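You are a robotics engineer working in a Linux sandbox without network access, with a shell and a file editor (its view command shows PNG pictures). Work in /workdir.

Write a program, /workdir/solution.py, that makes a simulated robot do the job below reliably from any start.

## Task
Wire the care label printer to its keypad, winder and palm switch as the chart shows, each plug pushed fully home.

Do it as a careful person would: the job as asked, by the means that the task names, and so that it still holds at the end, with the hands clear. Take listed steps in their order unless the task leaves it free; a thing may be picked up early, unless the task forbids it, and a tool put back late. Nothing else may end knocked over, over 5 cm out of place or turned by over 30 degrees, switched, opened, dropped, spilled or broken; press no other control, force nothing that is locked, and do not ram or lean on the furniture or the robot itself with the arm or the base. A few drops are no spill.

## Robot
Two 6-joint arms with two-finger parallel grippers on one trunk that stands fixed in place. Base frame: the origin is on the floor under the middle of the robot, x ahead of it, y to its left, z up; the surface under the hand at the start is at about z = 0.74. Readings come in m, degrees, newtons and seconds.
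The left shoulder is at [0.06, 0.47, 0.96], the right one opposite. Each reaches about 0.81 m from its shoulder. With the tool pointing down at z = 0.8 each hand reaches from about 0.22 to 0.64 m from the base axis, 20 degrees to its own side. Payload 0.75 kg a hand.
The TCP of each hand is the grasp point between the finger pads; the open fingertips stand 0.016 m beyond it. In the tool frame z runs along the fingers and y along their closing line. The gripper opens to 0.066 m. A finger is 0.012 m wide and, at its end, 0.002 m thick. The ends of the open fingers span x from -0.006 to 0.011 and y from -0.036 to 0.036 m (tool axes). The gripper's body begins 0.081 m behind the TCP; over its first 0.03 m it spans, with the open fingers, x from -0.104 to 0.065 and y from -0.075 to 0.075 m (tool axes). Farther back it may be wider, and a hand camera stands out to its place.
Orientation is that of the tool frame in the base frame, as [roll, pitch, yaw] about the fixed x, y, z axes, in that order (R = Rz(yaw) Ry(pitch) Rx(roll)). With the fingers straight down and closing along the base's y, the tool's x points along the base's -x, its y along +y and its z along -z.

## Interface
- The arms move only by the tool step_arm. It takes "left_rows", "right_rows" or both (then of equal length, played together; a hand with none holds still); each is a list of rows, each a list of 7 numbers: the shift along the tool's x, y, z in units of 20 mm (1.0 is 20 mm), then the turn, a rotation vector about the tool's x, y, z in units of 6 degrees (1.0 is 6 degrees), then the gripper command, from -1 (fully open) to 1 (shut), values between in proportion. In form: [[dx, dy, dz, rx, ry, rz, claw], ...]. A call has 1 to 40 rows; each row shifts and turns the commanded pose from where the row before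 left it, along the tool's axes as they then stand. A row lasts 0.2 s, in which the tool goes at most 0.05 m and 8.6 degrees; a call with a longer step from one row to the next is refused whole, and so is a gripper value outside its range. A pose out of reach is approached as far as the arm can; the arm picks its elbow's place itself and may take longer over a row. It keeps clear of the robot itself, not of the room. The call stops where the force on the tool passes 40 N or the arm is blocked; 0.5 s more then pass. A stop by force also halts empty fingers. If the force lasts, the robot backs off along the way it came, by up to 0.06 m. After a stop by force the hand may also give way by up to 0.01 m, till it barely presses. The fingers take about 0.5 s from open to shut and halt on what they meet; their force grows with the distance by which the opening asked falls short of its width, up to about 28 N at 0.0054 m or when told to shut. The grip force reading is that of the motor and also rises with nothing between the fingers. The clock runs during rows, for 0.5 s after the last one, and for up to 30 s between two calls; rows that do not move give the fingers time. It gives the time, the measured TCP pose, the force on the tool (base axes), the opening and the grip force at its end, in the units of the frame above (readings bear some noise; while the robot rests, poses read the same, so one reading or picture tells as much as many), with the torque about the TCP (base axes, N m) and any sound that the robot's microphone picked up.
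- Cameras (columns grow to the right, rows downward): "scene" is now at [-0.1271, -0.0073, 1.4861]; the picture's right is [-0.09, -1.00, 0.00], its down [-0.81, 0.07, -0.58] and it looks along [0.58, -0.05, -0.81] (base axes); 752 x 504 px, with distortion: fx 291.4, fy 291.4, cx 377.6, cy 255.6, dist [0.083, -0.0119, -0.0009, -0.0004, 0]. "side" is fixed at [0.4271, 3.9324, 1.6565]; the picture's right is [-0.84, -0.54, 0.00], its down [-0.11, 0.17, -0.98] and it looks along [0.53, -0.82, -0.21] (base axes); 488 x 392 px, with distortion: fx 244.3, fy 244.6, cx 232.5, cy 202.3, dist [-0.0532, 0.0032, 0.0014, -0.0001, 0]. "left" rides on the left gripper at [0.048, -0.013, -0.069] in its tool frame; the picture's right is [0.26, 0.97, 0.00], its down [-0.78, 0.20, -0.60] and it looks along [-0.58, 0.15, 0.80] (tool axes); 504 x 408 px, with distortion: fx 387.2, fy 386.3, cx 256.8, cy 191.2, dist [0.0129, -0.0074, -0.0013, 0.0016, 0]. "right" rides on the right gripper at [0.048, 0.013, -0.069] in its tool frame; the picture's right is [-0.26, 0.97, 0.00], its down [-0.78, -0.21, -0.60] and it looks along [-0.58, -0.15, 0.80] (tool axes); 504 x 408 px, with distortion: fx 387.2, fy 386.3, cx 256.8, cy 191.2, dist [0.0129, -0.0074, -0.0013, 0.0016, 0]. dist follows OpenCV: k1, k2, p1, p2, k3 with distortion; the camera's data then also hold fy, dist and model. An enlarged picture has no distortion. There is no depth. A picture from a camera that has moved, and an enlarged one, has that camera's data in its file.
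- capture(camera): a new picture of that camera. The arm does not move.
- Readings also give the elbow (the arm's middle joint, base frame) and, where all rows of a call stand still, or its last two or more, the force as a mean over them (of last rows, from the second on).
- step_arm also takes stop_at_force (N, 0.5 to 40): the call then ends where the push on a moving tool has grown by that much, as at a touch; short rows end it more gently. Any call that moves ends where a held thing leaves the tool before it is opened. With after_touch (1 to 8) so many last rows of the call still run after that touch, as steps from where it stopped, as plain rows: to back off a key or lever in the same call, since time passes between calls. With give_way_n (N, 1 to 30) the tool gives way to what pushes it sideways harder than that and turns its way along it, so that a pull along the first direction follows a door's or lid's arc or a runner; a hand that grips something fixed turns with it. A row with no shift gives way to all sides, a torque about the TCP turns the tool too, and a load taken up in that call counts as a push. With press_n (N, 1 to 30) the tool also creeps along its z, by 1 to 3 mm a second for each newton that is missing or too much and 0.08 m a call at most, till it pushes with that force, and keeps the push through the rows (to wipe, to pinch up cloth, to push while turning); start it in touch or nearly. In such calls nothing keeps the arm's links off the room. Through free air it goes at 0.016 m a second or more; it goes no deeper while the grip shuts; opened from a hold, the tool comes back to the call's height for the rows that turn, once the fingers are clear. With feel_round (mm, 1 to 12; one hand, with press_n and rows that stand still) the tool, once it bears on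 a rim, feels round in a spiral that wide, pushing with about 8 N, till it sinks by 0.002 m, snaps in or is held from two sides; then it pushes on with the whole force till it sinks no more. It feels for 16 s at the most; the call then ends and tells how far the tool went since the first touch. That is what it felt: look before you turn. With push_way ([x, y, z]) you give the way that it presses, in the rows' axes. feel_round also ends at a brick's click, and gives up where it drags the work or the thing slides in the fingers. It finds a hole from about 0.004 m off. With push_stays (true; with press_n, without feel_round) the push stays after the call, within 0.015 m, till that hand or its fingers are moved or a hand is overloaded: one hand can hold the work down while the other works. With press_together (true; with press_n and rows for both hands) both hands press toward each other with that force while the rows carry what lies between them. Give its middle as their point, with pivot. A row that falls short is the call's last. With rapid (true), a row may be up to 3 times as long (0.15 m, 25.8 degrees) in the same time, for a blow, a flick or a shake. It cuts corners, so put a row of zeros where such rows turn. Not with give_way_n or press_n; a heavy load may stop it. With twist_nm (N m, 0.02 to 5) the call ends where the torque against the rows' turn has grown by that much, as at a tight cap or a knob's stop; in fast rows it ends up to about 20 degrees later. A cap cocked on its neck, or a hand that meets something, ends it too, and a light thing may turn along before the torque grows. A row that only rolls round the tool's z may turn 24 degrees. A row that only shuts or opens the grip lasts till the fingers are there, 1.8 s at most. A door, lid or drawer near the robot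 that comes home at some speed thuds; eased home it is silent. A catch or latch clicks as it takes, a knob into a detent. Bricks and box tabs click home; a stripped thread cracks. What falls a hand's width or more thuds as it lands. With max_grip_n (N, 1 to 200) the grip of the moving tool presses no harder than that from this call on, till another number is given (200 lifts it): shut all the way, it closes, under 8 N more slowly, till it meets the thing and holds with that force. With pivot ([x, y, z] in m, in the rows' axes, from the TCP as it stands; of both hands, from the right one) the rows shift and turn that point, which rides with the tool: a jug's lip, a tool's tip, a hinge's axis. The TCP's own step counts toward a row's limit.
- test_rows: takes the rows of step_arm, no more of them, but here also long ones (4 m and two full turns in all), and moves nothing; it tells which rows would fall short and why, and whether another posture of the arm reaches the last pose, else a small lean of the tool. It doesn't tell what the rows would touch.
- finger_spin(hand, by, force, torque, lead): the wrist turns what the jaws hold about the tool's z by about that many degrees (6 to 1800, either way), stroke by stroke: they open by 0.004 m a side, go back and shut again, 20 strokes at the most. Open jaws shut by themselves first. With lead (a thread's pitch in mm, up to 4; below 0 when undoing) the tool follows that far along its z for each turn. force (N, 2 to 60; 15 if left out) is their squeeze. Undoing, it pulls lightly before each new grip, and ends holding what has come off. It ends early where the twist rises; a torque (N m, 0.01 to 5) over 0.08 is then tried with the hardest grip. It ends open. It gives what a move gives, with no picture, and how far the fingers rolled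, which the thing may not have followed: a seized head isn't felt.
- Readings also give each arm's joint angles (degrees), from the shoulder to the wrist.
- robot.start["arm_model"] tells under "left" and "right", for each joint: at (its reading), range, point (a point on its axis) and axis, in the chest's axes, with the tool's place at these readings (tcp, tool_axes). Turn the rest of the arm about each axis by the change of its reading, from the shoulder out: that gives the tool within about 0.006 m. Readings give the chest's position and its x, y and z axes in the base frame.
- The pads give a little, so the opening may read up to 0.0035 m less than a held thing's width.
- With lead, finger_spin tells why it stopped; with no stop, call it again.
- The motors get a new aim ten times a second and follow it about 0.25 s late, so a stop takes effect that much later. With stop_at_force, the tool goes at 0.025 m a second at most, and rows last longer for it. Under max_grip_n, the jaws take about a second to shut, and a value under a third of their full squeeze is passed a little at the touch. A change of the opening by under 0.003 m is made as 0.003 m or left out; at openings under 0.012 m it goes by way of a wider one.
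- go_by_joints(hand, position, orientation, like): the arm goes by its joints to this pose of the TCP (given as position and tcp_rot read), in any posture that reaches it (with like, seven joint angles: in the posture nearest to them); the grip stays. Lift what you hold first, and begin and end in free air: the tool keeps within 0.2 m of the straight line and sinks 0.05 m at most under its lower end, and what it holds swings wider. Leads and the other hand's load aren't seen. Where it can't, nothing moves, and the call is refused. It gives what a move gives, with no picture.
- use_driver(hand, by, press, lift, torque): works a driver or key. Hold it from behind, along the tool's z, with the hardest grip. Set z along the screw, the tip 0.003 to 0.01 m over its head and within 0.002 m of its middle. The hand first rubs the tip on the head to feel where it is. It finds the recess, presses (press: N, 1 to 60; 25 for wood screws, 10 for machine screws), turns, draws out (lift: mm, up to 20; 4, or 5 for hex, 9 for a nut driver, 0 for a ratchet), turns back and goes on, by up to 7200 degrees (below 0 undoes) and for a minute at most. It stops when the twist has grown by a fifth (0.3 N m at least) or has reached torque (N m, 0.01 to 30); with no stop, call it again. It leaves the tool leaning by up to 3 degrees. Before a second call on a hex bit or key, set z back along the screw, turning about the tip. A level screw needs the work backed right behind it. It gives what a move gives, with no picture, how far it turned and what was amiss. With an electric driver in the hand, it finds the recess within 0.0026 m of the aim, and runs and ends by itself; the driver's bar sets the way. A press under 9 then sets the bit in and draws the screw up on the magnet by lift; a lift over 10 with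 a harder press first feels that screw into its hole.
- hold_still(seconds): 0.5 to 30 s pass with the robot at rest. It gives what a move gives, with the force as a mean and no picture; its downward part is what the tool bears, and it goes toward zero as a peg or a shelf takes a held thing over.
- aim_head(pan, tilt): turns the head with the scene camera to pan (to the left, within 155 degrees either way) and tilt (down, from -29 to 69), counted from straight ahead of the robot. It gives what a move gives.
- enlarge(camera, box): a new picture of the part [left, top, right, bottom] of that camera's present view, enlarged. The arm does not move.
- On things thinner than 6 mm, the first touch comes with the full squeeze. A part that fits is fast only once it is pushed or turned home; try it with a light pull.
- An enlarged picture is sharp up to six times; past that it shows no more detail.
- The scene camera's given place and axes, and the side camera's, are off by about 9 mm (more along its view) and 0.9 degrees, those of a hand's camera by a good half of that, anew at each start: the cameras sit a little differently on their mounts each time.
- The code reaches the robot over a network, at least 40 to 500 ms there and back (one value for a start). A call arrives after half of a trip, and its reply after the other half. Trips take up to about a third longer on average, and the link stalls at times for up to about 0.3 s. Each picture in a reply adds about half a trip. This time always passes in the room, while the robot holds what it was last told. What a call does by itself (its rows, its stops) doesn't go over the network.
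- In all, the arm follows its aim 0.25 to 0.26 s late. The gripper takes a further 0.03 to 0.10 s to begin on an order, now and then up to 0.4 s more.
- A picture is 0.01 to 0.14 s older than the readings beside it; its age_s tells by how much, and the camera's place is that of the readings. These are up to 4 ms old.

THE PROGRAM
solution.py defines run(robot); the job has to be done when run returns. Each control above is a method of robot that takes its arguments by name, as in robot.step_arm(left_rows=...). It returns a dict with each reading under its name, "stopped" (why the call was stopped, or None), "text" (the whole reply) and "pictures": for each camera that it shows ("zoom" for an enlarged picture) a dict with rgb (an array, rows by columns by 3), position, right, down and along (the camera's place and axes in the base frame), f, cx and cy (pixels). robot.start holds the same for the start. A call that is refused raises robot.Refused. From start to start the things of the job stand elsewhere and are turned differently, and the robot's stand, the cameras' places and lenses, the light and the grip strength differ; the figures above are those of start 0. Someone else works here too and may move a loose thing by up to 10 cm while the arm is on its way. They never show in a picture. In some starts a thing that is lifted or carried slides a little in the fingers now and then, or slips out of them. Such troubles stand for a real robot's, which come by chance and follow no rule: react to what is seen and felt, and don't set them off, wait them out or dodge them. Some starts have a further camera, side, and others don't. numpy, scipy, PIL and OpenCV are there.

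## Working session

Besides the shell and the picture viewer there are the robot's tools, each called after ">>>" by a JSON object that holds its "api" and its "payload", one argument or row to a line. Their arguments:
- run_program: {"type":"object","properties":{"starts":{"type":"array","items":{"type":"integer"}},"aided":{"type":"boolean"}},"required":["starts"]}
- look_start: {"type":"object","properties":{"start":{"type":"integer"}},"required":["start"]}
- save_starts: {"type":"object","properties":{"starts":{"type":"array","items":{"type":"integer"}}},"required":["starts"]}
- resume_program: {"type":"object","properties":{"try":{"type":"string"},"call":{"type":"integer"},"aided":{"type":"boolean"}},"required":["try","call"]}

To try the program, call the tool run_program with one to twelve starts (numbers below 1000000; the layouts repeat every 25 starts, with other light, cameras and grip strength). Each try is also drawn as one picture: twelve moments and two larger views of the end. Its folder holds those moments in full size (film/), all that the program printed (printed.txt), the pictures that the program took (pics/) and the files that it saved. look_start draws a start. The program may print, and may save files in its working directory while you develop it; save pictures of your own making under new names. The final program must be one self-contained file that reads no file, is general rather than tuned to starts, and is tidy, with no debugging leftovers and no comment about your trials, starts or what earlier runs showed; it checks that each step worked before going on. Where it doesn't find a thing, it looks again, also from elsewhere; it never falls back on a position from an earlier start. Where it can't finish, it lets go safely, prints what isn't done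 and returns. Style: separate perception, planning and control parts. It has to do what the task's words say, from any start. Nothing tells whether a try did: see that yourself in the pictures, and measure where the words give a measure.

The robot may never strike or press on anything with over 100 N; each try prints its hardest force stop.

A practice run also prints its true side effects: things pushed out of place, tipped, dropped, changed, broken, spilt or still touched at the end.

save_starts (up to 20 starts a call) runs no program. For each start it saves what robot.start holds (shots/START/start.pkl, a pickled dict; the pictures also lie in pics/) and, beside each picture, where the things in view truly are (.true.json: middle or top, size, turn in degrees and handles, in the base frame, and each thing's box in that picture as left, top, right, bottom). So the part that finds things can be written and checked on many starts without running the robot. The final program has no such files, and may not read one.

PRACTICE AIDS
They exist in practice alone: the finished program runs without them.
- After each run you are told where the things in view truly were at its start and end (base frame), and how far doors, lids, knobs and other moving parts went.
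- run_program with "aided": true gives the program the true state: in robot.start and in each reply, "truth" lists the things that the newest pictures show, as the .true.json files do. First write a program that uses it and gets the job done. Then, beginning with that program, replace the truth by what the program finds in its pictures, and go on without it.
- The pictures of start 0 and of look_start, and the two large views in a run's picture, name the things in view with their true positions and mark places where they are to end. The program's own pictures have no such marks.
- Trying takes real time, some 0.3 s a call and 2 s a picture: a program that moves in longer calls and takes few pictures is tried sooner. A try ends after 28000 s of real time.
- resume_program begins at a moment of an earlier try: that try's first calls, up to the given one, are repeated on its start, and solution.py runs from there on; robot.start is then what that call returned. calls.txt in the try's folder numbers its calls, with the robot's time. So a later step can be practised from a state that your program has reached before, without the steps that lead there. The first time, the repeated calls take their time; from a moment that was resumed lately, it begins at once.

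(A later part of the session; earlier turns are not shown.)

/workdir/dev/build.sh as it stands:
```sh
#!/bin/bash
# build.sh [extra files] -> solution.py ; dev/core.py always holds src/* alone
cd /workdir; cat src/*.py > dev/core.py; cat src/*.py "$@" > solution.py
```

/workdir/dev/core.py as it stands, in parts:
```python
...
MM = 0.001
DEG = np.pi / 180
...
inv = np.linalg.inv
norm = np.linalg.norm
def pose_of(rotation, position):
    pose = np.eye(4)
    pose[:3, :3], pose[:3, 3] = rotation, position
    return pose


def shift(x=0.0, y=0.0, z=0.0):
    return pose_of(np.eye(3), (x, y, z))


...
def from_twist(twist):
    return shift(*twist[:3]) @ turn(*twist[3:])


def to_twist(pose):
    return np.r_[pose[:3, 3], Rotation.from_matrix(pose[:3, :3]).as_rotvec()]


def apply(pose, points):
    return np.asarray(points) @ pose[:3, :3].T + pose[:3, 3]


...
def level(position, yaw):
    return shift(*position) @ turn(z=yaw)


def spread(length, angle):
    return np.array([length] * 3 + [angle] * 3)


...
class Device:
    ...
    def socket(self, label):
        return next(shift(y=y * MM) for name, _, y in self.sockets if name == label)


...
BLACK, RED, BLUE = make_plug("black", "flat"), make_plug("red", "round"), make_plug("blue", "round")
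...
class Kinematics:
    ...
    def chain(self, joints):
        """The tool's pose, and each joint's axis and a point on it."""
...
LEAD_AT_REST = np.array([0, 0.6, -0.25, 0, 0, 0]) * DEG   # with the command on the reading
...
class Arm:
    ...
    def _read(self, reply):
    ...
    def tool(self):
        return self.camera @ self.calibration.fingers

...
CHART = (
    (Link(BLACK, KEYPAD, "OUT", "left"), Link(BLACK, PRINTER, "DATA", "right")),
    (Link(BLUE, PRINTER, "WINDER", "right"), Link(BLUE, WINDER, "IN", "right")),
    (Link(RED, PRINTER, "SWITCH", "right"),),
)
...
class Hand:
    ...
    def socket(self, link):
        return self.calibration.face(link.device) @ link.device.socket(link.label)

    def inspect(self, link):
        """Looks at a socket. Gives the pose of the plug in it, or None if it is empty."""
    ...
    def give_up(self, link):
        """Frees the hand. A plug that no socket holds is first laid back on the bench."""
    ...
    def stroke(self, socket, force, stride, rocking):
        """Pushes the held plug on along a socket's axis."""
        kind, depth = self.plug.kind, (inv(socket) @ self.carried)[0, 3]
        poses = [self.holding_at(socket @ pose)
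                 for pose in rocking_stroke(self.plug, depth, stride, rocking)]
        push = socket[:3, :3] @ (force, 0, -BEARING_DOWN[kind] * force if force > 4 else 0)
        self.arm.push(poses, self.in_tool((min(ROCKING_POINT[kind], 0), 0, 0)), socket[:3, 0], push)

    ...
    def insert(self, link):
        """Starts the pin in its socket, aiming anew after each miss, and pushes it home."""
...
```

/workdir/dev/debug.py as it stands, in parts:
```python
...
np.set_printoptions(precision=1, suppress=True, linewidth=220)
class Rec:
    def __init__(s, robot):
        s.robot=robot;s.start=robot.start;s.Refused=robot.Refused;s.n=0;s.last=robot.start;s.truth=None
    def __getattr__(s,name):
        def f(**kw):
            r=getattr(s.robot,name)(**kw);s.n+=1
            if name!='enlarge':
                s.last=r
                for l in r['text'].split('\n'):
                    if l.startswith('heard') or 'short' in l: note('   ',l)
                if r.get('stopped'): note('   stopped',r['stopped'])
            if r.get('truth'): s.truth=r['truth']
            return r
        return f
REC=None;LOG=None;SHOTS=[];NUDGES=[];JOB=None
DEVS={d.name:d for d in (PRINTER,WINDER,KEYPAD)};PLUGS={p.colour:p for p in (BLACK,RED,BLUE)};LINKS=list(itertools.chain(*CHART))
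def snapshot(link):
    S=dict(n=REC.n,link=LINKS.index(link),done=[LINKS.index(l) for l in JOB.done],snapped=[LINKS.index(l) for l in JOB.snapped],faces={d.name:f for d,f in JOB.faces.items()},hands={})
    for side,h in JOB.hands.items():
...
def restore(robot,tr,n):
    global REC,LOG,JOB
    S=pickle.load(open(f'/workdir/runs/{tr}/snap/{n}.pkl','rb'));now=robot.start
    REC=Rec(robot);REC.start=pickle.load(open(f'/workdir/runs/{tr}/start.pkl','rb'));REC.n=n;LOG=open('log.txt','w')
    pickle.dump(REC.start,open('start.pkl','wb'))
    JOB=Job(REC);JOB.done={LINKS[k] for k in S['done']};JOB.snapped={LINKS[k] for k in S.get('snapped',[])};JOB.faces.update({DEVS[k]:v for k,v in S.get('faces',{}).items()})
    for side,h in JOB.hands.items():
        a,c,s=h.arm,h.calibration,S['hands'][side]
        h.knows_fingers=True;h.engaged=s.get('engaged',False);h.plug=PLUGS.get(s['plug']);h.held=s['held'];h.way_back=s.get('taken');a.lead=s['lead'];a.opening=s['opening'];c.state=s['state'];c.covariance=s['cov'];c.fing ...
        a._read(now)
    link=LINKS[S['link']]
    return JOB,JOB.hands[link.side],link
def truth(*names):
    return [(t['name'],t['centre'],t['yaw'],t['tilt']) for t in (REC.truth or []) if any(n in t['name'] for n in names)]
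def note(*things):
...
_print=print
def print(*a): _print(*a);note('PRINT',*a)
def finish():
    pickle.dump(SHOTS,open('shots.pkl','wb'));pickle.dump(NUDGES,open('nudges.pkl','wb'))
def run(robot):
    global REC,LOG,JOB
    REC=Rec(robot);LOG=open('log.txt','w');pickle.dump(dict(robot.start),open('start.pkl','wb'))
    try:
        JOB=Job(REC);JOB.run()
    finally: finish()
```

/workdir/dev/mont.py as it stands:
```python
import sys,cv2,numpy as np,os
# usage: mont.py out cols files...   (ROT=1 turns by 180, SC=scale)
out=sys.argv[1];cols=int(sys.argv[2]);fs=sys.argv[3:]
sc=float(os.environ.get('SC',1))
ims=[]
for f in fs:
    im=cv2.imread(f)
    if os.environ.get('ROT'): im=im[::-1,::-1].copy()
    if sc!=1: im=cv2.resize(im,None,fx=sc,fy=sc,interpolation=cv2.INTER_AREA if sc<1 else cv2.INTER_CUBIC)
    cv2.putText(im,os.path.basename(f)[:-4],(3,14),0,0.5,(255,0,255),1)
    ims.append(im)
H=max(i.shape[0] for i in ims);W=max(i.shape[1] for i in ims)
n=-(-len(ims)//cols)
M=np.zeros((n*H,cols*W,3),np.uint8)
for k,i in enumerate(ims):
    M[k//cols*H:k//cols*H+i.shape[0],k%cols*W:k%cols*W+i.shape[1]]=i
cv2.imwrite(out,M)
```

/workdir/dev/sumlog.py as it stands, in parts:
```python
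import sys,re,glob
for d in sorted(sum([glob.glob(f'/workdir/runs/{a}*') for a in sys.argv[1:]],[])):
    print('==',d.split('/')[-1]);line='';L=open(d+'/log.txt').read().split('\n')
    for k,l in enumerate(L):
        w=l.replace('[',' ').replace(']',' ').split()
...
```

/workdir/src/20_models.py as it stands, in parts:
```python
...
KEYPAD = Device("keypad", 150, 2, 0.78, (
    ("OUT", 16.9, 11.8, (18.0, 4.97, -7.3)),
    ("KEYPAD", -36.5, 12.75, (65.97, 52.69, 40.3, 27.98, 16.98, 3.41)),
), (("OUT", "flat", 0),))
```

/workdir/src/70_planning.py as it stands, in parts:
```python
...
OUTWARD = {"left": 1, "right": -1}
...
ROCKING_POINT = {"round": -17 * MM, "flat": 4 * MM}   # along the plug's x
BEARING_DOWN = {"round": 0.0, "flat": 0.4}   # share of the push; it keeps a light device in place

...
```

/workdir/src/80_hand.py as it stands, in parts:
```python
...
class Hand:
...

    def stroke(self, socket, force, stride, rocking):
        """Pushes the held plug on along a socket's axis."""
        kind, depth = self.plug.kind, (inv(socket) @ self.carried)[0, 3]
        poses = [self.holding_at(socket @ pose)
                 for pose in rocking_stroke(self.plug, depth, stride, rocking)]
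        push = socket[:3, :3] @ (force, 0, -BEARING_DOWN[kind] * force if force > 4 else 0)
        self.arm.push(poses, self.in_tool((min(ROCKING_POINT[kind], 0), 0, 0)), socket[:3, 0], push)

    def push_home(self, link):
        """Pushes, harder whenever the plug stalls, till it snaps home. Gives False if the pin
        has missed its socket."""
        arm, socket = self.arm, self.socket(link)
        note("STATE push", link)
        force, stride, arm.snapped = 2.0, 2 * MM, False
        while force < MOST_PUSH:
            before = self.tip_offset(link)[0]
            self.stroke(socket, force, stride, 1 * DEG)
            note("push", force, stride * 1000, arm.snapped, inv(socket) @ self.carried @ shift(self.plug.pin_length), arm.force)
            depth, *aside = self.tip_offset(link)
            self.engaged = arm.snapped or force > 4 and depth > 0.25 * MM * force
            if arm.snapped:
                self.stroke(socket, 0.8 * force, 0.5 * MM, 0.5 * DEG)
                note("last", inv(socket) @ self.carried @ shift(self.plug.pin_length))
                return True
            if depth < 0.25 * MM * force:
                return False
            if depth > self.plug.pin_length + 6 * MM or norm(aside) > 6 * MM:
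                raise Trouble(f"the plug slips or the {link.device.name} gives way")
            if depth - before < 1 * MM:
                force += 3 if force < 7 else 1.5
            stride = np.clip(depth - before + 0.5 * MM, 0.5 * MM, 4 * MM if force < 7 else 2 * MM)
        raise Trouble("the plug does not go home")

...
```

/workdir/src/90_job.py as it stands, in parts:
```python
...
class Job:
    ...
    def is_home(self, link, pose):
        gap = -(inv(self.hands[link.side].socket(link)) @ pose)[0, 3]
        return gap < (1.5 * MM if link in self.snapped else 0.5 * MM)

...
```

```bash
cd /workdir; python3 dev/sumlog.py 026
```

```text
== 026_start0
45 DATA: settle12 poke(0.6,-8.5,-9.3) F2.0@89(0.8,-7.8,-9.1) !!the plug slips or the printer gives way@89
102 DATA: settle8 poke(0.3,-2.6,-2.5) F12.5*@156(8.8,0.1,-1.)>9.1 share0.77@164 INSP(0.,-0.6,-0.1,p-0.9)
170 OUT: poke(-0.,1.7,-2.3) F2.0@203(0.1,1.9,-3.) poke(1.7,-0.6,0.2) F9.5*@216(9.,-0.2,-0.4)>9.6 INSP(0.1,0.2,0.1,p-0.4)
235 WINDER: poke(2.9,-0.2,0.6) F11.0*@276(31.6,0.1,0.6)>31.8 INSP(0.7,0.2,0.5,p-0.)
289 IN: poke(0.6,-1.2,-1.2) F11.0*@333(30.9,1.3,0.6)>31. INSP(0.2,0.3,0.2,p0.1)
346 SWITCH: poke(2.1,-0.1,-0.6) F11.0*@382(30.7,0.1,1.5)>31.4 INSP(0.3,0.1,0.2,p0.4)
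 ['393', '576.1']
== 026_start5
42 OUT: settle6 poke(0.5,-1.5,0.5) F9.5*@81(9.6,0.3,0.2)>9.8 share0.83@89 INSP(0.4,0.3,0.1,p-0.5)
95 DATA: settle9 poke(0.9,-0.6,-0.1) F11.0*@137(9.6,-0.1,-0.3)>9.7 INSP(0.3,-0.3,-0.,p-0.)
154 WINDER: settle6 poke(3.8,0.4,0.5) F9.5*@197(31.3,1.,-0.3)>31.4 INSP(0.4,0.3,0.2,p0.)
210 IN: poke(0.9,0.9,-1.7) F9.5*@255(31.,0.3,-0.2)>31.1 INSP(-0.8,0.2,0.8,p-0.8)
268 SWITCH: poke(2.7,-0.1,-0.2) F11.0*@303(30.1,0.4,-0.3)>31.4 INSP(0.7,0.1,0.,p0.2)
 ['314', '426.0']
== 026_start6
46 OUT: !!the plug has shifted in the fingers@67
79 OUT: poke(1.3,0.6,1.) F9.5*@120(9.8,-0.1,0.9)>9.8 INSP(0.4,0.6,0.,p0.6)
134 DATA: share0.84@145 noglimpse poke(0.6,0.9,0.5) F11.0*@167(10.6,-0.,-1.2)>10.7 INSP(-1.7,0.1,0.5,p-1.3)
 F17.0@194(10.7,-0.2,-1.5) !stopped stopped in row 3 (right hand):@195 !!the right arm stopped in row 3 (right hand): the arm was blocked; the commanded pose is now the measured one@195 share0.82@202 INSP(-0.2,-0.1,0.2,p-1.1)
211 WINDER: settle7 poke(2.2,0.6,-0.1) F8.0*@255(31.7,0.,0.1)>31.7 INSP(0.2,0.3,0.2,p-0.1)
268 IN: poke(1.1,1.2,0.3) F12.5*@310(30.2,0.9,1.4)>31.5 INSP(-0.8,0.1,1.2,p-1.1)
323 SWITCH: poke(4.,-0.3,1.1) F12.5*@360(31.,0.1,2.2)>32.3 INSP(0.2,0.3,0.3,p0.1)
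 ['371', '593.2']
== 026_start7
41 OUT: settle10 poke(-0.5,0.4,-3.2) F2.0@79(0.2,0.8,0.1) poke(1.,-0.8,1.3) F11.0*@92(9.1,0.,1.1)>9.3 INSP(-0.1,0.2,0.5,p-0.5)
106 DATA: share0.84@115 share0.84@118 poke(0.6,-0.8,0.2) F2.0@133(0.4,-1.1,0.7) poke(0.8,0.9,0.1) F9.5*@146(9.2,-0.7,0.2)>9.3 INSP(0.2,-0.1,0.3,p-0.5)
161 WINDER: poke(0.6,-0.5,-1.6) F9.5*@199(30.5,0.,0.2)>30.5 INSP(0.2,0.2,0.3,p-0.2)
212 IN: poke(2.7,0.1,0.5) F8.0*@247(29.7,0.1,0.7)>30.8 INSP(0.4,0.2,0.3,p-0.)
260 SWITCH: poke(-0.,-3.5,-5.4) F2.0@291(-0.,-3.8,-5.4) poke(3.4,0.2,0.9) F9.5*@308(30.7,0.,0.5)>31.2 INSP(0.4,0.1,0.3,p0.2)
 ['319', '537.4']
== 026_start8
46 OUT: settle10 poke(1.2,-0.5,1.) F9.5*@92(9.3,-0.1,0.3)>9.3 share0.77@101 INSP(0.9,0.7,-0.3,p-0.1)
107 DATA: poke(0.1,-3.2,-2.) F2.0@136(0.2,-2.4,-1.7) settle12 poke(0.,1.,0.1) F18.5@165(6.5,-0.3,-4.5) !!the plug does not go home@165 INSP(-5.7,-0.1,0.1,p-0.9)
 F11.0*@188(8.,0.9,-0.5)>8.4 INSP(-0.4,-0.7,-0.3,p-0.6)
203 WINDER: poke(1.6,-0.6,-0.3) F12.5*@242(31.1,0.8,0.6)>31.3 INSP(0.5,0.2,0.1,p0.3)
256 IN: poke(2.,-0.1,-0.9) F12.5*@292(30.5,-0.2,0.5)>31.8 INSP(0.4,0.,0.3,p0.2)
305 SWITCH: settle6 poke(1.5,-0.8,-0.8) F12.5*@349(31.2,0.9,-0.2)>31. INSP(0.6,0.3,0.3,p0.)
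 ['360', '534.3']
== 026_start9
45 DATA: poke(1.2,1.1,0.7) F8.0*@83(9.7,-0.3,-0.3)>10. share0.77@91 INSP(1.,-0.3,-0.2,p-0.3)
97 OUT: poke(0.3,0.1,0.) F11.0*@130(7.4,0.5,-0.)>8.5 INSP(-0.6,0.2,0.5,p-1.)
146 WINDER: poke(2.7,-0.4,0.5) F11.0*@184(31.5,0.2,1.)>31.8 INSP(0.4,0.4,0.2,p0.)
197 IN: poke(3.4,0.2,1.2) F9.5*@238(31.8,-0.,-0.1)>31.7 INSP(-1.6,0.2,1.4,p-1.6)
 F17.0@267(36.4,-0.6,1.9) !!the plug slips or the winder gives way@267 INSP(-0.7,0.1,1.3,p-1.3)
 F15.5@293(36.5,-3.,3.3) !!the plug slips or the winder gives way@293 INSP(-0.1,0.1,0.8,p-0.2)
306 SWITCH: poke(0.4,5.1,1.2) F2.0@333(0.7,7.4,1.7) !!the plug slips or the printer gives way@333
345 SWITCH: !heard: pop@355 !!the plug is not between the open fingers@357
365 SWITCH: poke(0.3,-2.5,-2.1) F9.5*@408(31.8,0.1,0.6)>31.8 INSP(0.3,0.3,0.3,p0.)
 ['419', '660.0']
```

View /workdir/runs/026_start9/film.png

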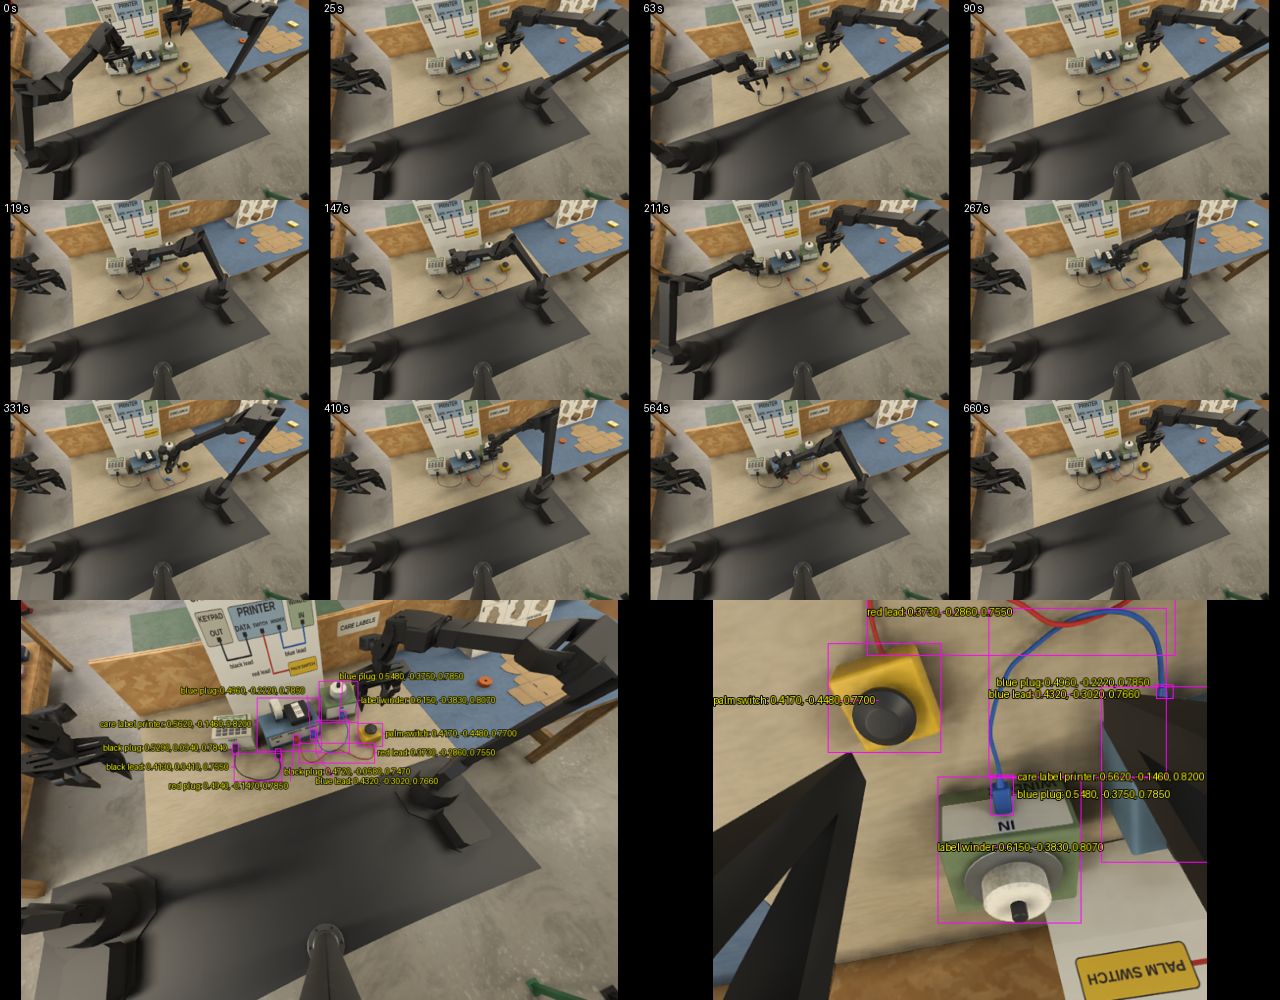

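```bash
cd /workdir; awk '$1>=322 && $1<=360' runs/026_start9/log.txt | cut -c1-150; echo; awk '$1>=70 && $1<=95' runs/026_start0/log.txt | cut -c1-150; ls runs/026_start9/dbg | tr '\n' ' '
```

```text
323 514.6 plug 0.98 [-0.3  0.2  0.2 -0.3 -0.1  0.2]
325 516.9 face printer 2 5 [-0.4  0.2 -0.2 -0.  -0.3 -0.2]
326 516.9 plug 0.98 [-0.3  0.1  0.2 -0.   0.4  0.1]
328 519.0 face printer 2 5 [-0.  -0.  -0.1  0.  -0.2  0.2]
329 519.0 plug 0.97 [ 0.5 -0.1 -0.2 -0.2 -1.  -0.1]
329 519.0 STATE enter red plug in SWITCH of the printer
331 522.6 settle 1 [-2.1  0.3 -0.   0.4 -0.3 -0.2]
332 525.0 poke [0.4 5.1 1.2 0.6 0.3 0. ] [-12.7  -9.1   3.1]
332 525.0 STATE push red plug in SWITCH of the printer
333 527.3 push 2.0 2.0 False [ 0.7  7.4  1.7  0.6 -0.2  0.4] [-12.8  -8.3   2. ]
333 527.3 PRINT red plug in SWITCH of the printer: the plug slips or the printer gives way
344 543.9 face printer 3 10 [ 0.2 -0.6  0.4 -0.  -0.3 -0.1]
345 543.9 plug 0.0 [-0.  0. -0.  0. -0.  0.]
345 543.9 plug 0.0 [-0. -0.  0.  0.  0.  0.]
345 543.9 inspect red plug in SWITCH of the printer None
348 548.8 found 1.0 [465.2 -78.1 745.6  -0.1   0.9  23.5]
352 555.6 plug 1.0 [-1.1  1.4  1.4  0.7  0.2 -1.1]
354 557.8 plug 0.96 [ 1.2 -0.4 -0.1 -0.7 -0.4 -0. ]
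355 559.7     heard: pop
357 560.9 plug 0.99 [-3.1 -5.9  0.1 -1.  -0.6 -3.2]
357 560.9 PRINT red plug in SWITCH of the printer: the plug is not between the open fingers

70 114.0 face printer 2 4 [-0.6 -0.1  0.4 -0.3 -0.2 -0.6]
71 114.0 plug 0.95 [-0.7  0.2  0.1  0.9  1.8 -0.2]
73 115.7 face printer 2 3 [ 0.3  0.5 -0.4 -0.  -0.  -0. ]
74 115.7 plug 0.97 [ 0.4 -0.2 -0.3 -0.1 -0.4 -0.2]
74 115.7 STATE enter black plug in DATA of the printer
87 130.3 settle 12 [-1.9  0.2  2.5  0.4 -0.1  0.1]
88 132.6 poke [ 0.6 -8.5 -9.3 -1.3  0.7 -0.1] [-8.2 -6.6  1.5]
88 132.6 STATE push black plug in DATA of the printer
89 134.8 push 2.0 2.0 False [ 0.8 -7.8 -9.1 -1.3  0.5  0.1] [-13.6 -11.2   0.7]
89 134.8 PRINT black plug in DATA of the printer: the plug slips or the printer gives way
038.jpg 041.jpg 045.jpg 048.jpg 050.jpg 053.jpg 058.jpg 060.jpg 063.jpg 065.jpg 068.jpg 071.jpg 074.jpg 091.jpg 097.jpg 100.jpg 104.jpg 106.jpg 109.jpg 111.jpg 114.jpg 117.jpg 120.jpg 138.jpg 142.jpg 146.jpg 149.jpg 153.jpg 155.jpg 158.jpg 160.jpg 163.jpg 166.jpg 169.jpg 192.jpg 197.jpg 200.jpg 204.jpg 206.jpg 210.jpg 212.jpg 215.jpg 218.jpg 221.jpg 246.jpg 249.jpg 251.jpg 253.jpg 255.jpg 274.jpg 278.jpg 280.jpg 283.jpg 285.jpg 301.jpg 306.jpg 309.jpg 313.jpg 315.jpg 318.jpg 320.jpg 323.jpg 326.jpg 329.jpg 345.jpg 348.jpg 352.jpg 354.jpg 357.jpg 365.jpg 368.jpg 372.jpg 374.jpg 378.jpg 380.jpg 384.jpg 387.jpg 390.jpg 416.jpg 
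```

```bash
cd /workdir; cat > dev/t_insp.py <<'EOF'
import pickle,sys,cv2,numpy as np,glob,time
sys.path.insert(0,'dev')
from core import *
np.set_printoptions(precision=1, suppress=True, linewidth=220)
PL={p.colour:p for p in (BLACK,RED,BLUE)}
NAME={'keypad':'label keypad','winder':'label winder','printer':'care label printer'}
for d in sorted(sum([glob.glob(f'runs/{a}*') for a in sys.argv[1:]],[])):
  for s in pickle.load(open(d+'/shots.pkl','rb')):
    if s['tag']!='plug' or s['held'] or s['gap']<.05 or s['share']<.7: continue
    w=s['camera']@s['pose'];pl=PL[s['colour']]
    if w[2,3]<.76: continue
    l=min([l for l in itertools.chain(*CHART) if l.device.name in s['faces']],key=lambda l:norm((s['faces'][l.device.name]@l.device.socket(l.label))[:3,3]-w[:3,3]))
    so=s['faces'][l.device.name]@l.device.socket(l.label)
    D=[t for t in s['truth'] if t['name']==NAME[l.device.name]];P=[t for t in s['truth'] if t['name']==pl.colour+' plug' and norm(np.array(t['centre'])-so[:3,3])<.05]
    tr=''
    if D and P:
        f=level((*D[0]['centre'][:2],.785),np.radians(D[0]['yaw']+90))@shift(-.06)@l.device.socket(l.label)
        tr=(apply(inv(f),P[0]['centre'])/MM+((46-pl.pin_length/MM)/2,0,0)),P[0]['tilt']
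    print(d[9:],s['n'],l.label,to_twist(inv(so)@w)/spread(MM,DEG),round(s['share'],2),tr)
EOF
python3 dev/t_insp.py 026
```

```text
start0 164 DATA [ 0.  -0.6 -0.1 -2.5 -0.9 -0.5] 0.77 (array([-0.8, -0.4, -1. ]), 92)
start0 225 OUT [ 0.1  0.2  0.1 -0.4 -0.4  0. ] 0.89 (array([-0.1, -0.4,  0. ]), 91)
start0 284 WINDER [ 0.7  0.2  0.5  2.2 -0.   0.3] 0.99 (array([-0.7, -0.2,  0. ]), 90)
start0 341 IN [ 0.2  0.3  0.2  0.9  0.1 -0.4] 0.96 (array([-0.4, -0.1,  0. ]), 90)
start0 390 SWITCH [ 0.3  0.1  0.2  1.8  0.4 -0. ] 0.98 (array([-0. , -0.2,  0. ]), 90)
start5 89 OUT [ 0.4  0.3  0.1  0.  -0.5  0.1] 0.83 (array([ 0.2, -0.4,  0. ]), 90)
start5 145 DATA [ 0.3 -0.3 -0.   0.  -0.   0.1] 0.93 (array([0.7, 0.8, 0. ]), 90)
start5 205 WINDER [0.4 0.3 0.2 0.4 0.  0. ] 0.9 (array([-0.2,  0.4,  0. ]), 90)
start5 263 IN [-0.8  0.2  0.8  1.2 -0.8 -0.3] 0.98 (array([-0. , -0.4,  0. ]), 90)
start5 311 SWITCH [0.7 0.1 0.  0.3 0.2 0.3] 0.97 (array([0.1, 0.4, 0. ]), 89)
start6 128 OUT [ 0.4  0.6  0.  -2.   0.6 -0.4] 0.94 (array([-0.9,  0.3,  1. ]), 88)
start6 175 DATA [-1.7  0.1  0.5 -0.4 -1.3 -0.4] 0.9 (array([-0.5,  0. , -2. ]), 95)
start6 202 DATA [-0.2 -0.1  0.2 -3.9 -1.1 -0.5] 0.82 (array([-0.5,  0. , -1. ]), 92)
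start6 263 WINDER [ 0.2  0.3  0.2  1.  -0.1 -0. ] 0.95 (array([-0., -0.,  0.]), 90)
start6 318 IN [-0.8  0.1  1.2  2.6 -1.1 -0.2] 0.99 (array([0., 0., 0.]), 89)
start6 368 SWITCH [ 0.2  0.3  0.3  1.3  0.1 -0.4] 0.98 (array([-0.,  0.,  0.]), 90)
start7 100 OUT [-0.1  0.2  0.5 -1.7 -0.5 -0.1] 0.93 (array([-0.7,  0.5,  0. ]), 90)
start7 154 DATA [ 0.2 -0.1  0.3  0.8 -0.5  0. ] 0.87 (array([-0.8, -1.4,  0. ]), 90)
start7 207 WINDER [ 0.2  0.2  0.3  0.6 -0.2  0.2] 0.96 (array([ 0.1, -0.9,  0. ]), 90)
start7 255 IN [ 0.4  0.2  0.3  1.3 -0.  -0.2] 0.97 (array([-0.2,  0.5,  0. ]), 90)
start7 316 SWITCH [0.4 0.1 0.3 1.8 0.2 0. ] 0.98 (array([-0.1, -0.8,  0. ]), 90)
start8 101 OUT [ 0.9  0.7 -0.3  2.5 -0.1  0.6] 0.77 (array([-0.5,  0.6,  0. ]), 89)
start8 172 DATA [-5.7 -0.1  0.1 -0.7 -0.9  0.3] 0.88 (array([-3.8,  0.2, -2. ]), 94)
start8 196 DATA [-0.4 -0.7 -0.3 -5.1 -0.6 -1.6] 0.87 (array([ 0.3,  0.6, -1. ]), 92)
start8 251 WINDER [ 0.5  0.2  0.1  0.9  0.3 -0. ] 0.97 (array([-0.1, -0.2,  0. ]), 90)
start8 300 IN [0.4 0.  0.3 0.6 0.2 0.3] 0.98 (array([-0.1,  0.4,  0. ]), 90)
start8 357 SWITCH [ 0.6  0.3  0.3  0.9  0.  -0.4] 0.99 (array([0.4, 0.4, 0. ]), 90)
start9 91 DATA [ 1.  -0.3 -0.2 -2.5 -0.3 -0.4] 0.77 (array([-0.2, -0.6,  0. ]), 90)
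start9 138 OUT [-0.6  0.2  0.5 -0.6 -1.   0.1] 0.93 (array([-0.8, -0.2, -1. ]), 92)
start9 192 WINDER [ 0.4  0.4  0.2  0.7  0.  -0.4] 0.96 (array([-0.6,  1.3,  0. ]), 90)
start9 246 IN [-1.6  0.2  1.4  2.9 -1.6 -0.6] 0.98 (array([0.3, 0.6, 0. ]), 90)
start9 274 IN [-0.7  0.1  1.3  3.3 -1.3 -0.3] 0.99 (array([ 0.4, -0.4,  0. ]), 90)
start9 301 IN [-0.1  0.1  0.8  3.  -0.2 -0.2] 0.97 (array([0.5, 1. , 0. ]), 89)
start9 416 SWITCH [ 0.3  0.3  0.3  1.5  0.  -0.1] 0.98 (array([0. , 1.4, 0. ]), 90)
```

```bash
cd /workdir; python3 - <<'EOF'
import pickle,numpy as np
np.set_printoptions(precision=2, suppress=True, linewidth=220)
for d,a,b in (('026_start0',74,88),('026_start9',329,333),('026_start7',283,292),('026_start8',130,155)):
    print(d)
    for n,side,q,lead,step,cmd,q2 in pickle.load(open(f'runs/{d}/nudges.pkl','rb')):
        if a<=n<=b: print(n,'lead',np.degrees(lead),'step',np.degrees(step),'moved',np.degrees(q2-q))
        if n==b-1 or n==b-2: print('   q',np.degrees(q2))
EOF
ROT=1 SC=0.45 python3 dev/mont.py v/a.jpg 3 runs/026_start9/dbg/{246,348,352,354,357,329}.jpg
```

```text
026_start0
76 lead [-0.06  0.47 -0.93  0.63  0.09 -0.07] step [ 0.09 -0.59 -0.48  0.45 -0.16  0.16] moved [ 0.02 -0.17 -0.51  0.41 -0.16 -0.08]
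77 lead [ 0.19 -1.26 -0.9   0.67 -0.2   0.41] step [ 0.07 -0.41  0.    0.    0.    0.  ] moved [-0.   -0.45 -0.21  0.21  0.06  0.01]
78 lead [ 0.26 -1.22 -0.69  0.46 -0.25  0.4 ] step [0.   0.06 0.16 0.   0.   0.  ] moved [ 0.01 -0.12  1.84 -0.12 -0.9   0.15]
79 lead [ 0.26  1.02 -1.33  0.58  0.65  0.25] step [ 0.   -0.21 -0.82  0.    0.    0.  ] moved [-0.02  0.07 -1.01  0.16  0.61 -0.08]
80 lead [ 0.28 -1.11 -1.15  0.42  0.04  0.33] step [ 0.    0.   -0.41  0.    0.    0.  ] moved [ 0.03  0.01 -0.65 -0.04  0.11 -0.2 ]
81 lead [ 0.25 -1.12 -0.9   0.46 -0.07  0.54] step [0.   0.   0.16 0.   0.   0.  ] moved [-0.01 -0.14  0.93  0.01 -0.24  0.28]
82 lead [ 0.26 -0.98 -0.42  0.45  0.17  0.26] step [ 0.    0.07 -0.56  0.    0.    0.  ] moved [-0.    0.23  0.17 -0.02 -0.09  0.11]
83 lead [ 0.26  0.68 -1.16  0.48  0.26  0.15] step [ 0.   -0.2  -0.64  0.    0.    0.  ] moved [ 0.01  0.05 -0.94 -0.15  0.23  0.06]
84 lead [ 0.25 -1.09 -0.86  0.63  0.03  0.09] step [ 0.04 -0.13  0.08  0.    0.    0.  ] moved [ 0.16 -0.11  0.96 -0.05 -0.25  0.2 ]
85 lead [ 0.14 -1.1  -0.53  0.68  0.28 -0.11] step [-0.11 -0.12 -0.64  0.    0.    0.  ] moved [-0.17 -0.16 -0.12  0.1  -0.18 -0.37]
86 lead [-0.06 -1.06 -1.05  0.57  0.46  0.26] step [ 0.   -0.05 -0.35  0.    0.    0.  ] moved [-0.02 -0.03 -0.06  0.01  0.11  0.04]
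   q [ 47.46  53.65  57.06 -20.23  60.76  54.4 ]
87 lead [-0.04 -1.08 -1.34  0.56  0.35  0.22] step [ 0.04  0.   -0.39  0.    0.    0.  ] moved [-0.01 -0.15 -0.52  0.11  0.17 -0.14]
   q [ 47.45  53.49  56.53 -20.13  60.92  54.26]
026_start9
331 lead [-0.25  1.29 -0.43  0.18  1.05 -0.22] step [-0.09  0.27 -0.36  0.    0.    0.  ] moved [-0.13  0.36 -0.56  0.12  0.15 -0.26]
   q [ 45.24  35.06  92.97 -20.28  38.58  54.36]
026_start7
285 lead [-0.26  0.67 -0.54 -0.14  0.06 -0.03] step [-0.11 -0.24 -0.24  0.    0.    0.  ] moved [-0.17 -0.06 -0.05  0.16 -0.05 -0.39]
286 lead [-0.2  -0.95 -0.73 -0.3   0.11  0.36] step [ 0.   -0.22 -0.13  0.    0.    0.  ] moved [ 0.   -0.06 -0.3   0.11  0.12  0.13]
287 lead [-0.2  -1.11 -0.56 -0.41 -0.    0.23] step [ 0.   -0.11  0.    0.    0.    0.  ] moved [-0.15 -0.12  0.04 -0.04 -0.05  0.05]
288 lead [-0.05 -1.1  -0.6  -0.37  0.05  0.17] step [0.15 0.   0.   0.   0.   0.  ] moved [-0.01 -0.1   0.03 -0.   -0.1  -0.12]
289 lead [ 0.27 -1.   -0.64 -0.37  0.15  0.29] step [0.14 0.05 0.1  0.   0.   0.  ] moved [ 0.11 -0.    0.25  0.17  0.08 -0.41]
026_start8
132 lead [-0.22  0.46  0.18  0.28 -0.8  -0.49] step [ 0.05 -0.14 -0.13  0.    0.    0.  ] moved [-0.    0.01  0.01  0.1  -0.6  -0.07]
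133 lead [ 0.18 -0.9  -0.49  0.18 -0.2  -0.42] step [ 0.   -0.34  0.28  0.    0.    0.  ] moved [-0.02 -0.29  0.64  0.03  0.04  0.13]
134 lead [ 0.2  -0.95 -0.02  0.15 -0.23 -0.54] step [ 0.   -0.03 -0.39  0.    0.    0.  ] moved [ 0.05 -0.03 -0.59 -0.11  0.36 -0.2 ]
142 lead [-0.1   0.49 -0.43  0.28 -0.04 -0.78] step [ 0.12 -0.34  0.3   0.    0.    0.  ] moved [ 0.02 -0.03  0.5  -0.03  0.1  -0.24]
143 lead [ 0.22 -1.05  0.15  0.31 -0.13 -0.54] step [ 0.1  -0.29 -0.24  0.    0.    0.  ] moved [-0.03 -0.16 -0.11  0.52  0.03 -0.64]
144 lead [ 0.35 -1.18 -0.48 -0.21 -0.16  0.1 ] step [ 0.   -0.14 -0.18  0.    0.    0.  ] moved [ 0.17 -0.47  0.07 -0.52 -0.33  0.91]
145 lead [ 0.18 -0.85 -0.73  0.31  0.17 -0.8 ] step [-0.05  0.27  0.    0.    0.    0.  ] moved [-0.01  0.11  0.03  0.07 -0.07 -0.31]
146 lead [-0.17  0.9  -0.76  0.23  0.24 -0.49] step [-0.08  0.13  0.    0.    0.    0.  ] moved [-0.02  0.11 -0.06 -0.01 -0.05 -0.01]
147 lead [-0.22  0.92 -0.7   0.24  0.3  -0.49] step [-0.06  0.    0.12  0.    0.    0.  ] moved [-0.15  0.03  0.98  0.18 -0.11 -0.05]
148 lead [-0.12  0.89 -0.51  0.06  0.41 -0.43] step [ 0.04 -0.08 -0.78  0.    0.    0.  ] moved [-0.    0.14 -0.49  0.07  0.52  0.06]
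149 lead [ 0.17 -0.97 -0.79 -0.01 -0.11 -0.49] step [ 0.08 -0.07 -0.67  0.    0.    0.  ] moved [ 0.06 -0.07 -0.87 -0.18  0.03 -0.03]
150 lead [ 0.19 -0.96 -0.59  0.16 -0.14 -0.47] step [0.06 0.   0.19 0.   0.   0.  ] moved [ 0.   -0.07  0.81 -0.02 -0.25 -0.2 ]
151 lead [ 0.25 -0.89 -0.28  0.18  0.11 -0.27] step [ 0.04  0.   -0.43  0.    0.    0.  ] moved [ 0.03  0.   -0.16  0.1   0.11  0.01]
152 lead [ 0.26 -0.9  -0.61  0.08  0.   -0.28] step [ 0.    0.05 -0.36  0.    0.    0.  ] moved [ 0.11  0.25 -0.15 -0.23 -0.08  0.47]
153 lead [ 0.15  0.55 -0.82  0.31  0.08 -0.75] step [-0.05 -0.21 -0.15  0.    0.    0.  ] moved [-0.06 -0.01 -0.57  0.51  0.24 -0.73]
   q [ 47.3   43.35  77.28 -17.55  45.52  51.08]
```

View /workdir/v/a.jpg

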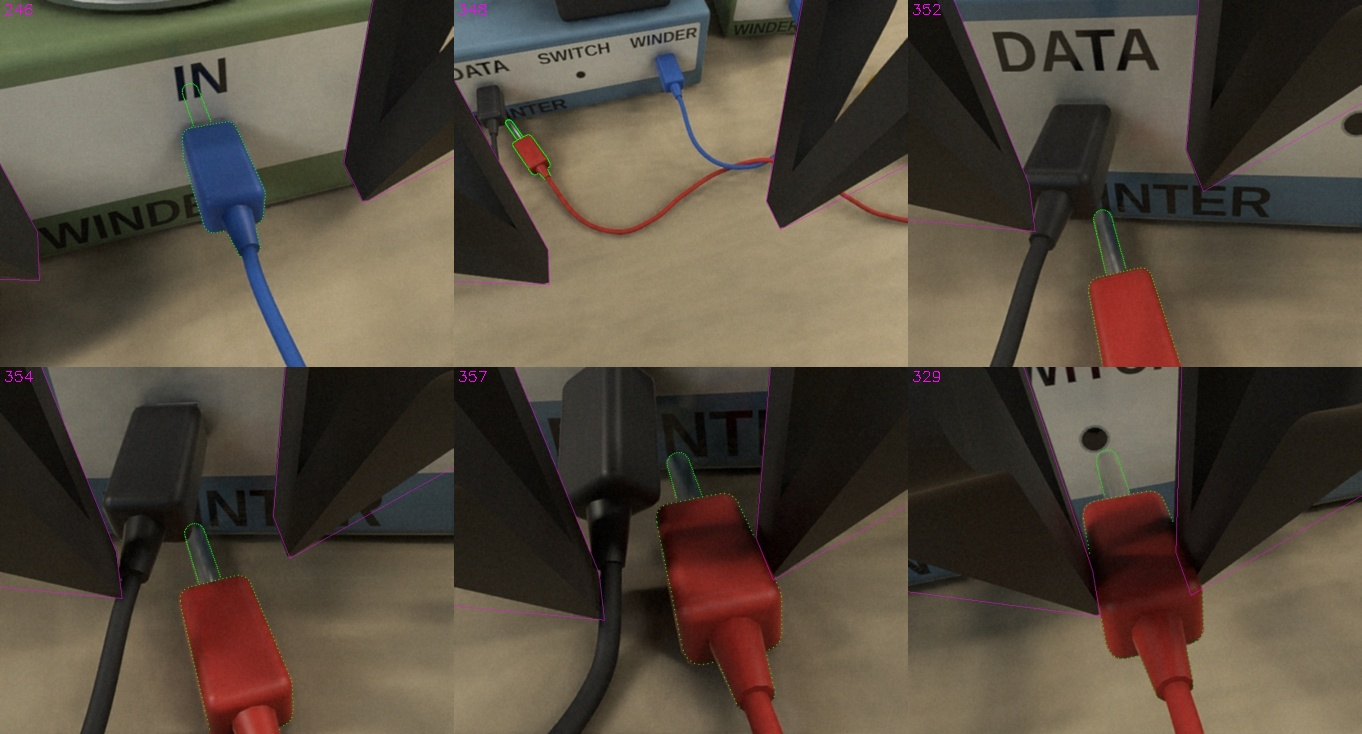

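```bash
cd /workdir; cat > dev/t_track.py <<'EOF'
import pickle,sys,numpy as np,glob
# prints every change of a thing's true place, from the shots of aided runs
for d in sorted(sum([glob.glob(f'runs/{a}*') for a in sys.argv[2:]],[])):
  last={};print(d)
  for s in pickle.load(open(d+'/shots.pkl','rb')):
    now=sorted([(tuple(t['centre']),t['yaw'],t['tilt']) for t in s['truth'] if sys.argv[1] in t['name']])
    if now and now!=last: print('  ',s['n'],s['tag'],'held' if s['held'] else '',now);last=now
EOF
python3 dev/t_track.py "red plug" 026_start9
```

```text
runs/026_start9
   38 found  [((0.436, -0.123, 0.747), -89.0, 90)]
   192 plug  [((0.436, -0.123, 0.747), -91.0, 90)]
   215 plug held [((0.436, -0.122, 0.747), -85.0, 90)]
   320 plug held [((0.437, -0.123, 0.748), -86.0, 91)]
   323 plug held [((0.441, -0.15, 0.815), -89.0, 89)]
   326 plug held [((0.441, -0.149, 0.783), -89.0, 89)]
   329 plug held [((0.453, -0.15, 0.784), -89.0, 90)]
   345 plug  [((0.465, -0.087, 0.747), -68.0, 90)]
   357 plug  [((0.464, -0.093, 0.747), -71.0, 90)]
   365 plug  [((0.464, -0.093, 0.747), -72.0, 90)]
   380 plug held [((0.464, -0.094, 0.747), -71.0, 90)]
   384 plug held [((0.431, -0.153, 0.815), -89.0, 89)]
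   387 plug held [((0.445, -0.15, 0.784), -89.0, 90)]
   390 plug held [((0.455, -0.15, 0.784), -89.0, 90)]
   416 plug  [((0.494, -0.147, 0.785), -89.0, 90)]
```

```bash
cd /workdir; sed -n 330,346p runs/026_start9/calls.txt; ls runs/026_start9/pics | tail -60 | tr '\n' ' '; python3 - <<'EOF'
import pickle,numpy as np
S=pickle.load(open('runs/026_start9/snap/332.pkl','rb'));h=S['hands']['right'];print(h['taken'],h['engaged'])
EOF
```

```text
330 521.5 s step_arm
331 522.6 s step_arm
332 525.0 s step_arm
333 527.3 s step_arm
334 528.6 s step_arm
335 530.1 s step_arm
336 531.5 s step_arm
337 532.8 s step_arm
338 535.1 s step_arm
339 536.4 s step_arm
340 538.1 s step_arm
341 540.7 s step_arm
342 542.4 s step_arm
343 543.9 s step_arm
344 544.1 s enlarge
345 544.6 s enlarge
346 546.0 s step_arm
352_zoom.json 352_zoom.png 356_zoom.json 356_zoom.png 358_zoom.json 358_zoom.png 362_zoom.json 362_zoom.png 364_zoom.json 364_zoom.png 367_zoom.json 367_zoom.png 369_zoom.json 369_zoom.png 370_zoom.json 370_zoom.png 372_zoom.json 372_zoom.png 373_zoom.json 373_zoom.png 389_zoom.json 389_zoom.png 390_zoom.json 390_zoom.png 393_zoom.json 393_zoom.png 397_zoom.json 397_zoom.png 399_zoom.json 399_zoom.png 402_zoom.json 402_zoom.png 410_zoom.json 410_zoom.png 411_zoom.json 411_zoom.png 414_zoom.json 414_zoom.png 418_zoom.json 418_zoom.png 420_zoom.json 420_zoom.png 424_zoom.json 424_zoom.png 426_zoom.json 426_zoom.png 431_zoom.json 431_zoom.png 433_zoom.json 433_zoom.png 434_zoom.json 434_zoom.png 436_zoom.json 436_zoom.png 437_zoom.json 437_zoom.png 463_zoom.json 463_zoom.png 464_zoom.json 464_zoom.png [[-9.34804899e-01 -1.00494740e-01  3.40647337e-01  4.18099311e-01]
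 [-9.43081284e-02  9.94937536e-01  3.47171013e-02 -1.17197994e-01]
 [-3.42411708e-01  3.27903617e-04 -9.39549953e-01  7.59347889e-01]
 [ 0.00000000e+00  0.00000000e+00  0.00000000e+00  1.00000000e+00]] False
```

```bash
cd /workdir; cat > dev/exp11.py <<'EOF'
def run(robot):
    job,hand,link=restore(robot,'026_start9',332);arm=hand.arm
    hand.stroke(hand.socket(link),2.0,2*MM,DEG)
    play=arm.play
    def played(c):
        play(c);r=REC.capture(camera='scene');_print(REC.n,arm.tool[:3,3]/MM,round(arm.gap,3),truth('red plug'))
    arm.play=played
    hand.give_up(link)
    hand.inspect(link)
EOF
dev/build.sh dev/debug.py dev/exp11.py
```

```text
(no output)
```

>>> {"api": "resume_program", "payload": {
  "try": "026_start9",
  "call": 332,
  "aided": true
}}

```text
start 9: the program crashed; ended at 547 s after 22 calls; force stops 0; side effects: none; picture: runs/027_start9/film.png
truly, at the start (base frame, m): black lead middle [0.278, 0.058, 0.743]; black plug middle [0.384, 0.13, 0.747], turned -102.0 degrees; black plug middle [0.346, -0.051, 0.747], turned -102.0 degrees; blue lead middle [0.246, -0.249, 0.743]; blue plug middle [0.277, -0.131, 0.747], turned -55.0 degrees; blue plug middle [0.368, -0.263, 0.747], turned -55.0 degrees; red lead middle [0.312, -0.274, 0.744]; red plug middle [0.436, -0.123, 0.747], turned -89.0 degrees; palm switch middle [0.417, -0.448, 0.77], turned -89.0 degrees; label winder middle [0.605, -0.378, 0.807], turned -98.0 degrees; care label printer middle [0.562, -0.146, 0.82], turned -88.0 degrees; label keypad middle [0.606, 0.075, 0.782], turned -104.0 degrees; wiring chart middle [0.789, -0.15, 0.935], turned -90.0 degrees
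truly, at the end (base frame, m): black lead middle [0.42, 0.024, 0.769]; black plug middle [0.529, 0.094, 0.784], turned -104.0 degrees; black plug middle [0.482, -0.073, 0.785], turned -89.0 degrees; blue lead middle [0.432, -0.301, 0.768]; blue plug middle [0.496, -0.222, 0.785], turned -89.0 degrees; blue plug middle [0.548, -0.375, 0.785], turned -97.0 degrees; red lead middle [0.369, -0.278, 0.748]; red plug middle [0.464, -0.089, 0.747], turned -70.0 degrees; care label printer middle [0.562, -0.146, 0.82], turned -88.0 degrees; label keypad middle [0.606, 0.075, 0.782], turned -104.0 degrees; label winder middle [0.615, -0.383, 0.807], turned -96.0 degrees; palm switch middle [0.417, -0.448, 0.77], turned -89.0 degrees; wiring chart middle [0.789, -0.15, 0.935], turned -90.0 degrees
335 [ 446.2 -132.   797.9] 0.017 [('red plug', [0.464, -0.137, 0.786], -87.0, 93)]
337 [ 433.1 -127.7  801.3] 0.017 [('red plug', [0.451, -0.133, 0.79], -87.0, 94)]
339 [ 434.7 -123.6  830.6] 0.017 [('red plug', [0.452, -0.128, 0.819], -86.0, 94)]
341 [ 419.1 -112.8  828.7] 0.017 [('red plug', [0.438, -0.118, 0.817], -85.0, 96)]
343 [ 422.8 -115.3  762. ] 0.017 [('red plug', [0.441, -0.121, 0.751], -85.0, 96)]
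345 [ 424.8 -115.5  762.7] 0.017 [('red plug', [0.443, -0.12, 0.752], -85.0, 96)]
347 [ 425.8 -115.2  763.3] 0.034 [('red plug', [0.449, -0.111, 0.747], -81.0, 90)]
349 [ 421.7 -113.9  863.9] 0.034 [('red plug', [0.464, -0.089, 0.747], -70.0, 90)]
351 [ 421.9 -113.2  865.8] 0.066 [('red plug', [0.464, -0.089, 0.747], -70.0, 90)]
353 [ 443.7 -132.3  825.3] 0.066 [('red plug', [0.464, -0.089, 0.747], -70.0, 90)]
Traceback (most recent call last):
  File "solution.py", line 1579, in run
    hand.inspect(link)
    ~~~~~~~~~~~~^^^^^^
  File "solution.py", line 1236, in inspect
    marks = self.eye.sight(link.device)
  File "solution.py", line 962, in sight
    marks = self._take_in(device, guess, picture, spread(0.01, 5 * DEG), (6, 3, 1.2, 0.8),
  File "solution.py", line 940, in _take_in
    note("face", device.name, least, fit and len(fit[2]), fit and inv(guess) @ self.arm.camera @ fit[0])
    ~~~~^^^^^^^^^^^^^^^^^^^^^^^^^^^^^^^^^^^^^^^^^^^^^^^^^^^^^^^^^^^^^^^^^^^^^^^^^^^^^^^^^^^^^^^^^^^^^^^^
  File "solution.py", line 1560, in note
    LOG.write(f'{REC.n} {REC.last["time"]} '+' '.join(out)+'\n');LOG.flush()
                         ~~~~~~~~^^^^^^^^
KeyError: 'time'
```

```bash
cd /workdir
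python3 - <<'EOF'
def sub(path, old, new):
    s=open(path).read(); assert s.count(old)==1,(path,old,s.count(old)); open(path,'w').write(s.replace(old,new))
sub('src/70_planning.py','''BEARING_DOWN = {"round": 0.0, "flat": 0.4}   # share of the push; it keeps a light device in place''','''BEARING_DOWN = {KEYPAD: 0.3}    # this share of the push, downward, keeps a light device in place''')
sub('src/80_hand.py','''    def stroke(self, socket, force, stride, rocking):''','''    def stroke(self, socket, force, stride, rocking, bearing=0.0):''')
sub('src/80_hand.py','''(force, 0, -BEARING_DOWN[kind] * force if force > 4 else 0)''','''(force, 0, -bearing * force)''')
sub('src/80_hand.py','''            self.stroke(socket, force, stride, 1 * DEG)
''','''            self.stroke(socket, force, stride, 1 * DEG, BEARING_DOWN.get(link.device, 0) * (force > 4))
''')
sub('src/80_hand.py','''            if depth < 0.25 * MM * force:
''','''            if depth < 0.25 * MM * force or depth < 3 * MM and norm(aside) > 3 * MM:
''')
sub('src/90_job.py','1.5 * MM if link','2.5 * MM if link')
sub('dev/debug.py','''            r=getattr(s.robot,name)(**kw);s.n+=1
            if name!='enlarge':
''','''            r=getattr(s.robot,name)(**kw);s.n+=1
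            if name=='step_arm':
                for side in OUTWARD:
                    for row in kw.get(side+'_rows',[]):
                        CMD[side]=CMD.get(side,np.eye(4))@from_twist(np.array(row[:6])*spread(.02,6*DEG))
                    if side+'_rows' in kw:
                        if r.get('stopped'): CMD[side]=read_pose(r,side)
                        CALLS.append(dict(n=s.n,side=side,cmd=CMD[side],pose=read_pose(r,side),q=r[side+'_joint angles'],rows=kw[side+'_rows'],who=[sys._getframe(k).f_code.co_name for k in (3,4)],gap=r[side+'_finger_gap'],force=r[side+'_ft_force'],stopped=r.get('stopped')))
            if name=='go_by_joints':
                CMD[kw['hand']]=pose_of(Rotation.from_euler('xyz',kw['orientation'],degrees=True).as_matrix(),kw['position'])
                note('pinned',inv(CMD[kw['hand']])@read_pose(r,kw['hand']))
            if 'time' in r and name!='enlarge':
''')
sub('dev/debug.py','''class Rec:''','''import sys
CMD={};CALLS=[]
def read_pose(r,side): return pose_of(Rotation.from_euler('xyz',r[side+'_tcp_rot'],degrees=True).as_matrix(),r[side+'_position'])
class Rec:''')
sub('dev/debug.py','''def finish():
''','''def finish():
    pickle.dump(CALLS,open('cmds.pkl','wb'))
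''')
sub('dev/debug.py','''        JOB=Job(REC);JOB.run()''','''        JOB=Job(REC)
        for side,h in JOB.hands.items(): h.arm._read(REC.go_by_joints(hand=side,position=robot.start[side+'_position'],orientation=robot.start[side+'_tcp_rot']));h.arm.lead=LEAD_AT_REST
        JOB.run()''')
EOF
dev/build.sh dev/debug.py; python3 -c "import solution"
```

```text
(no output)
```

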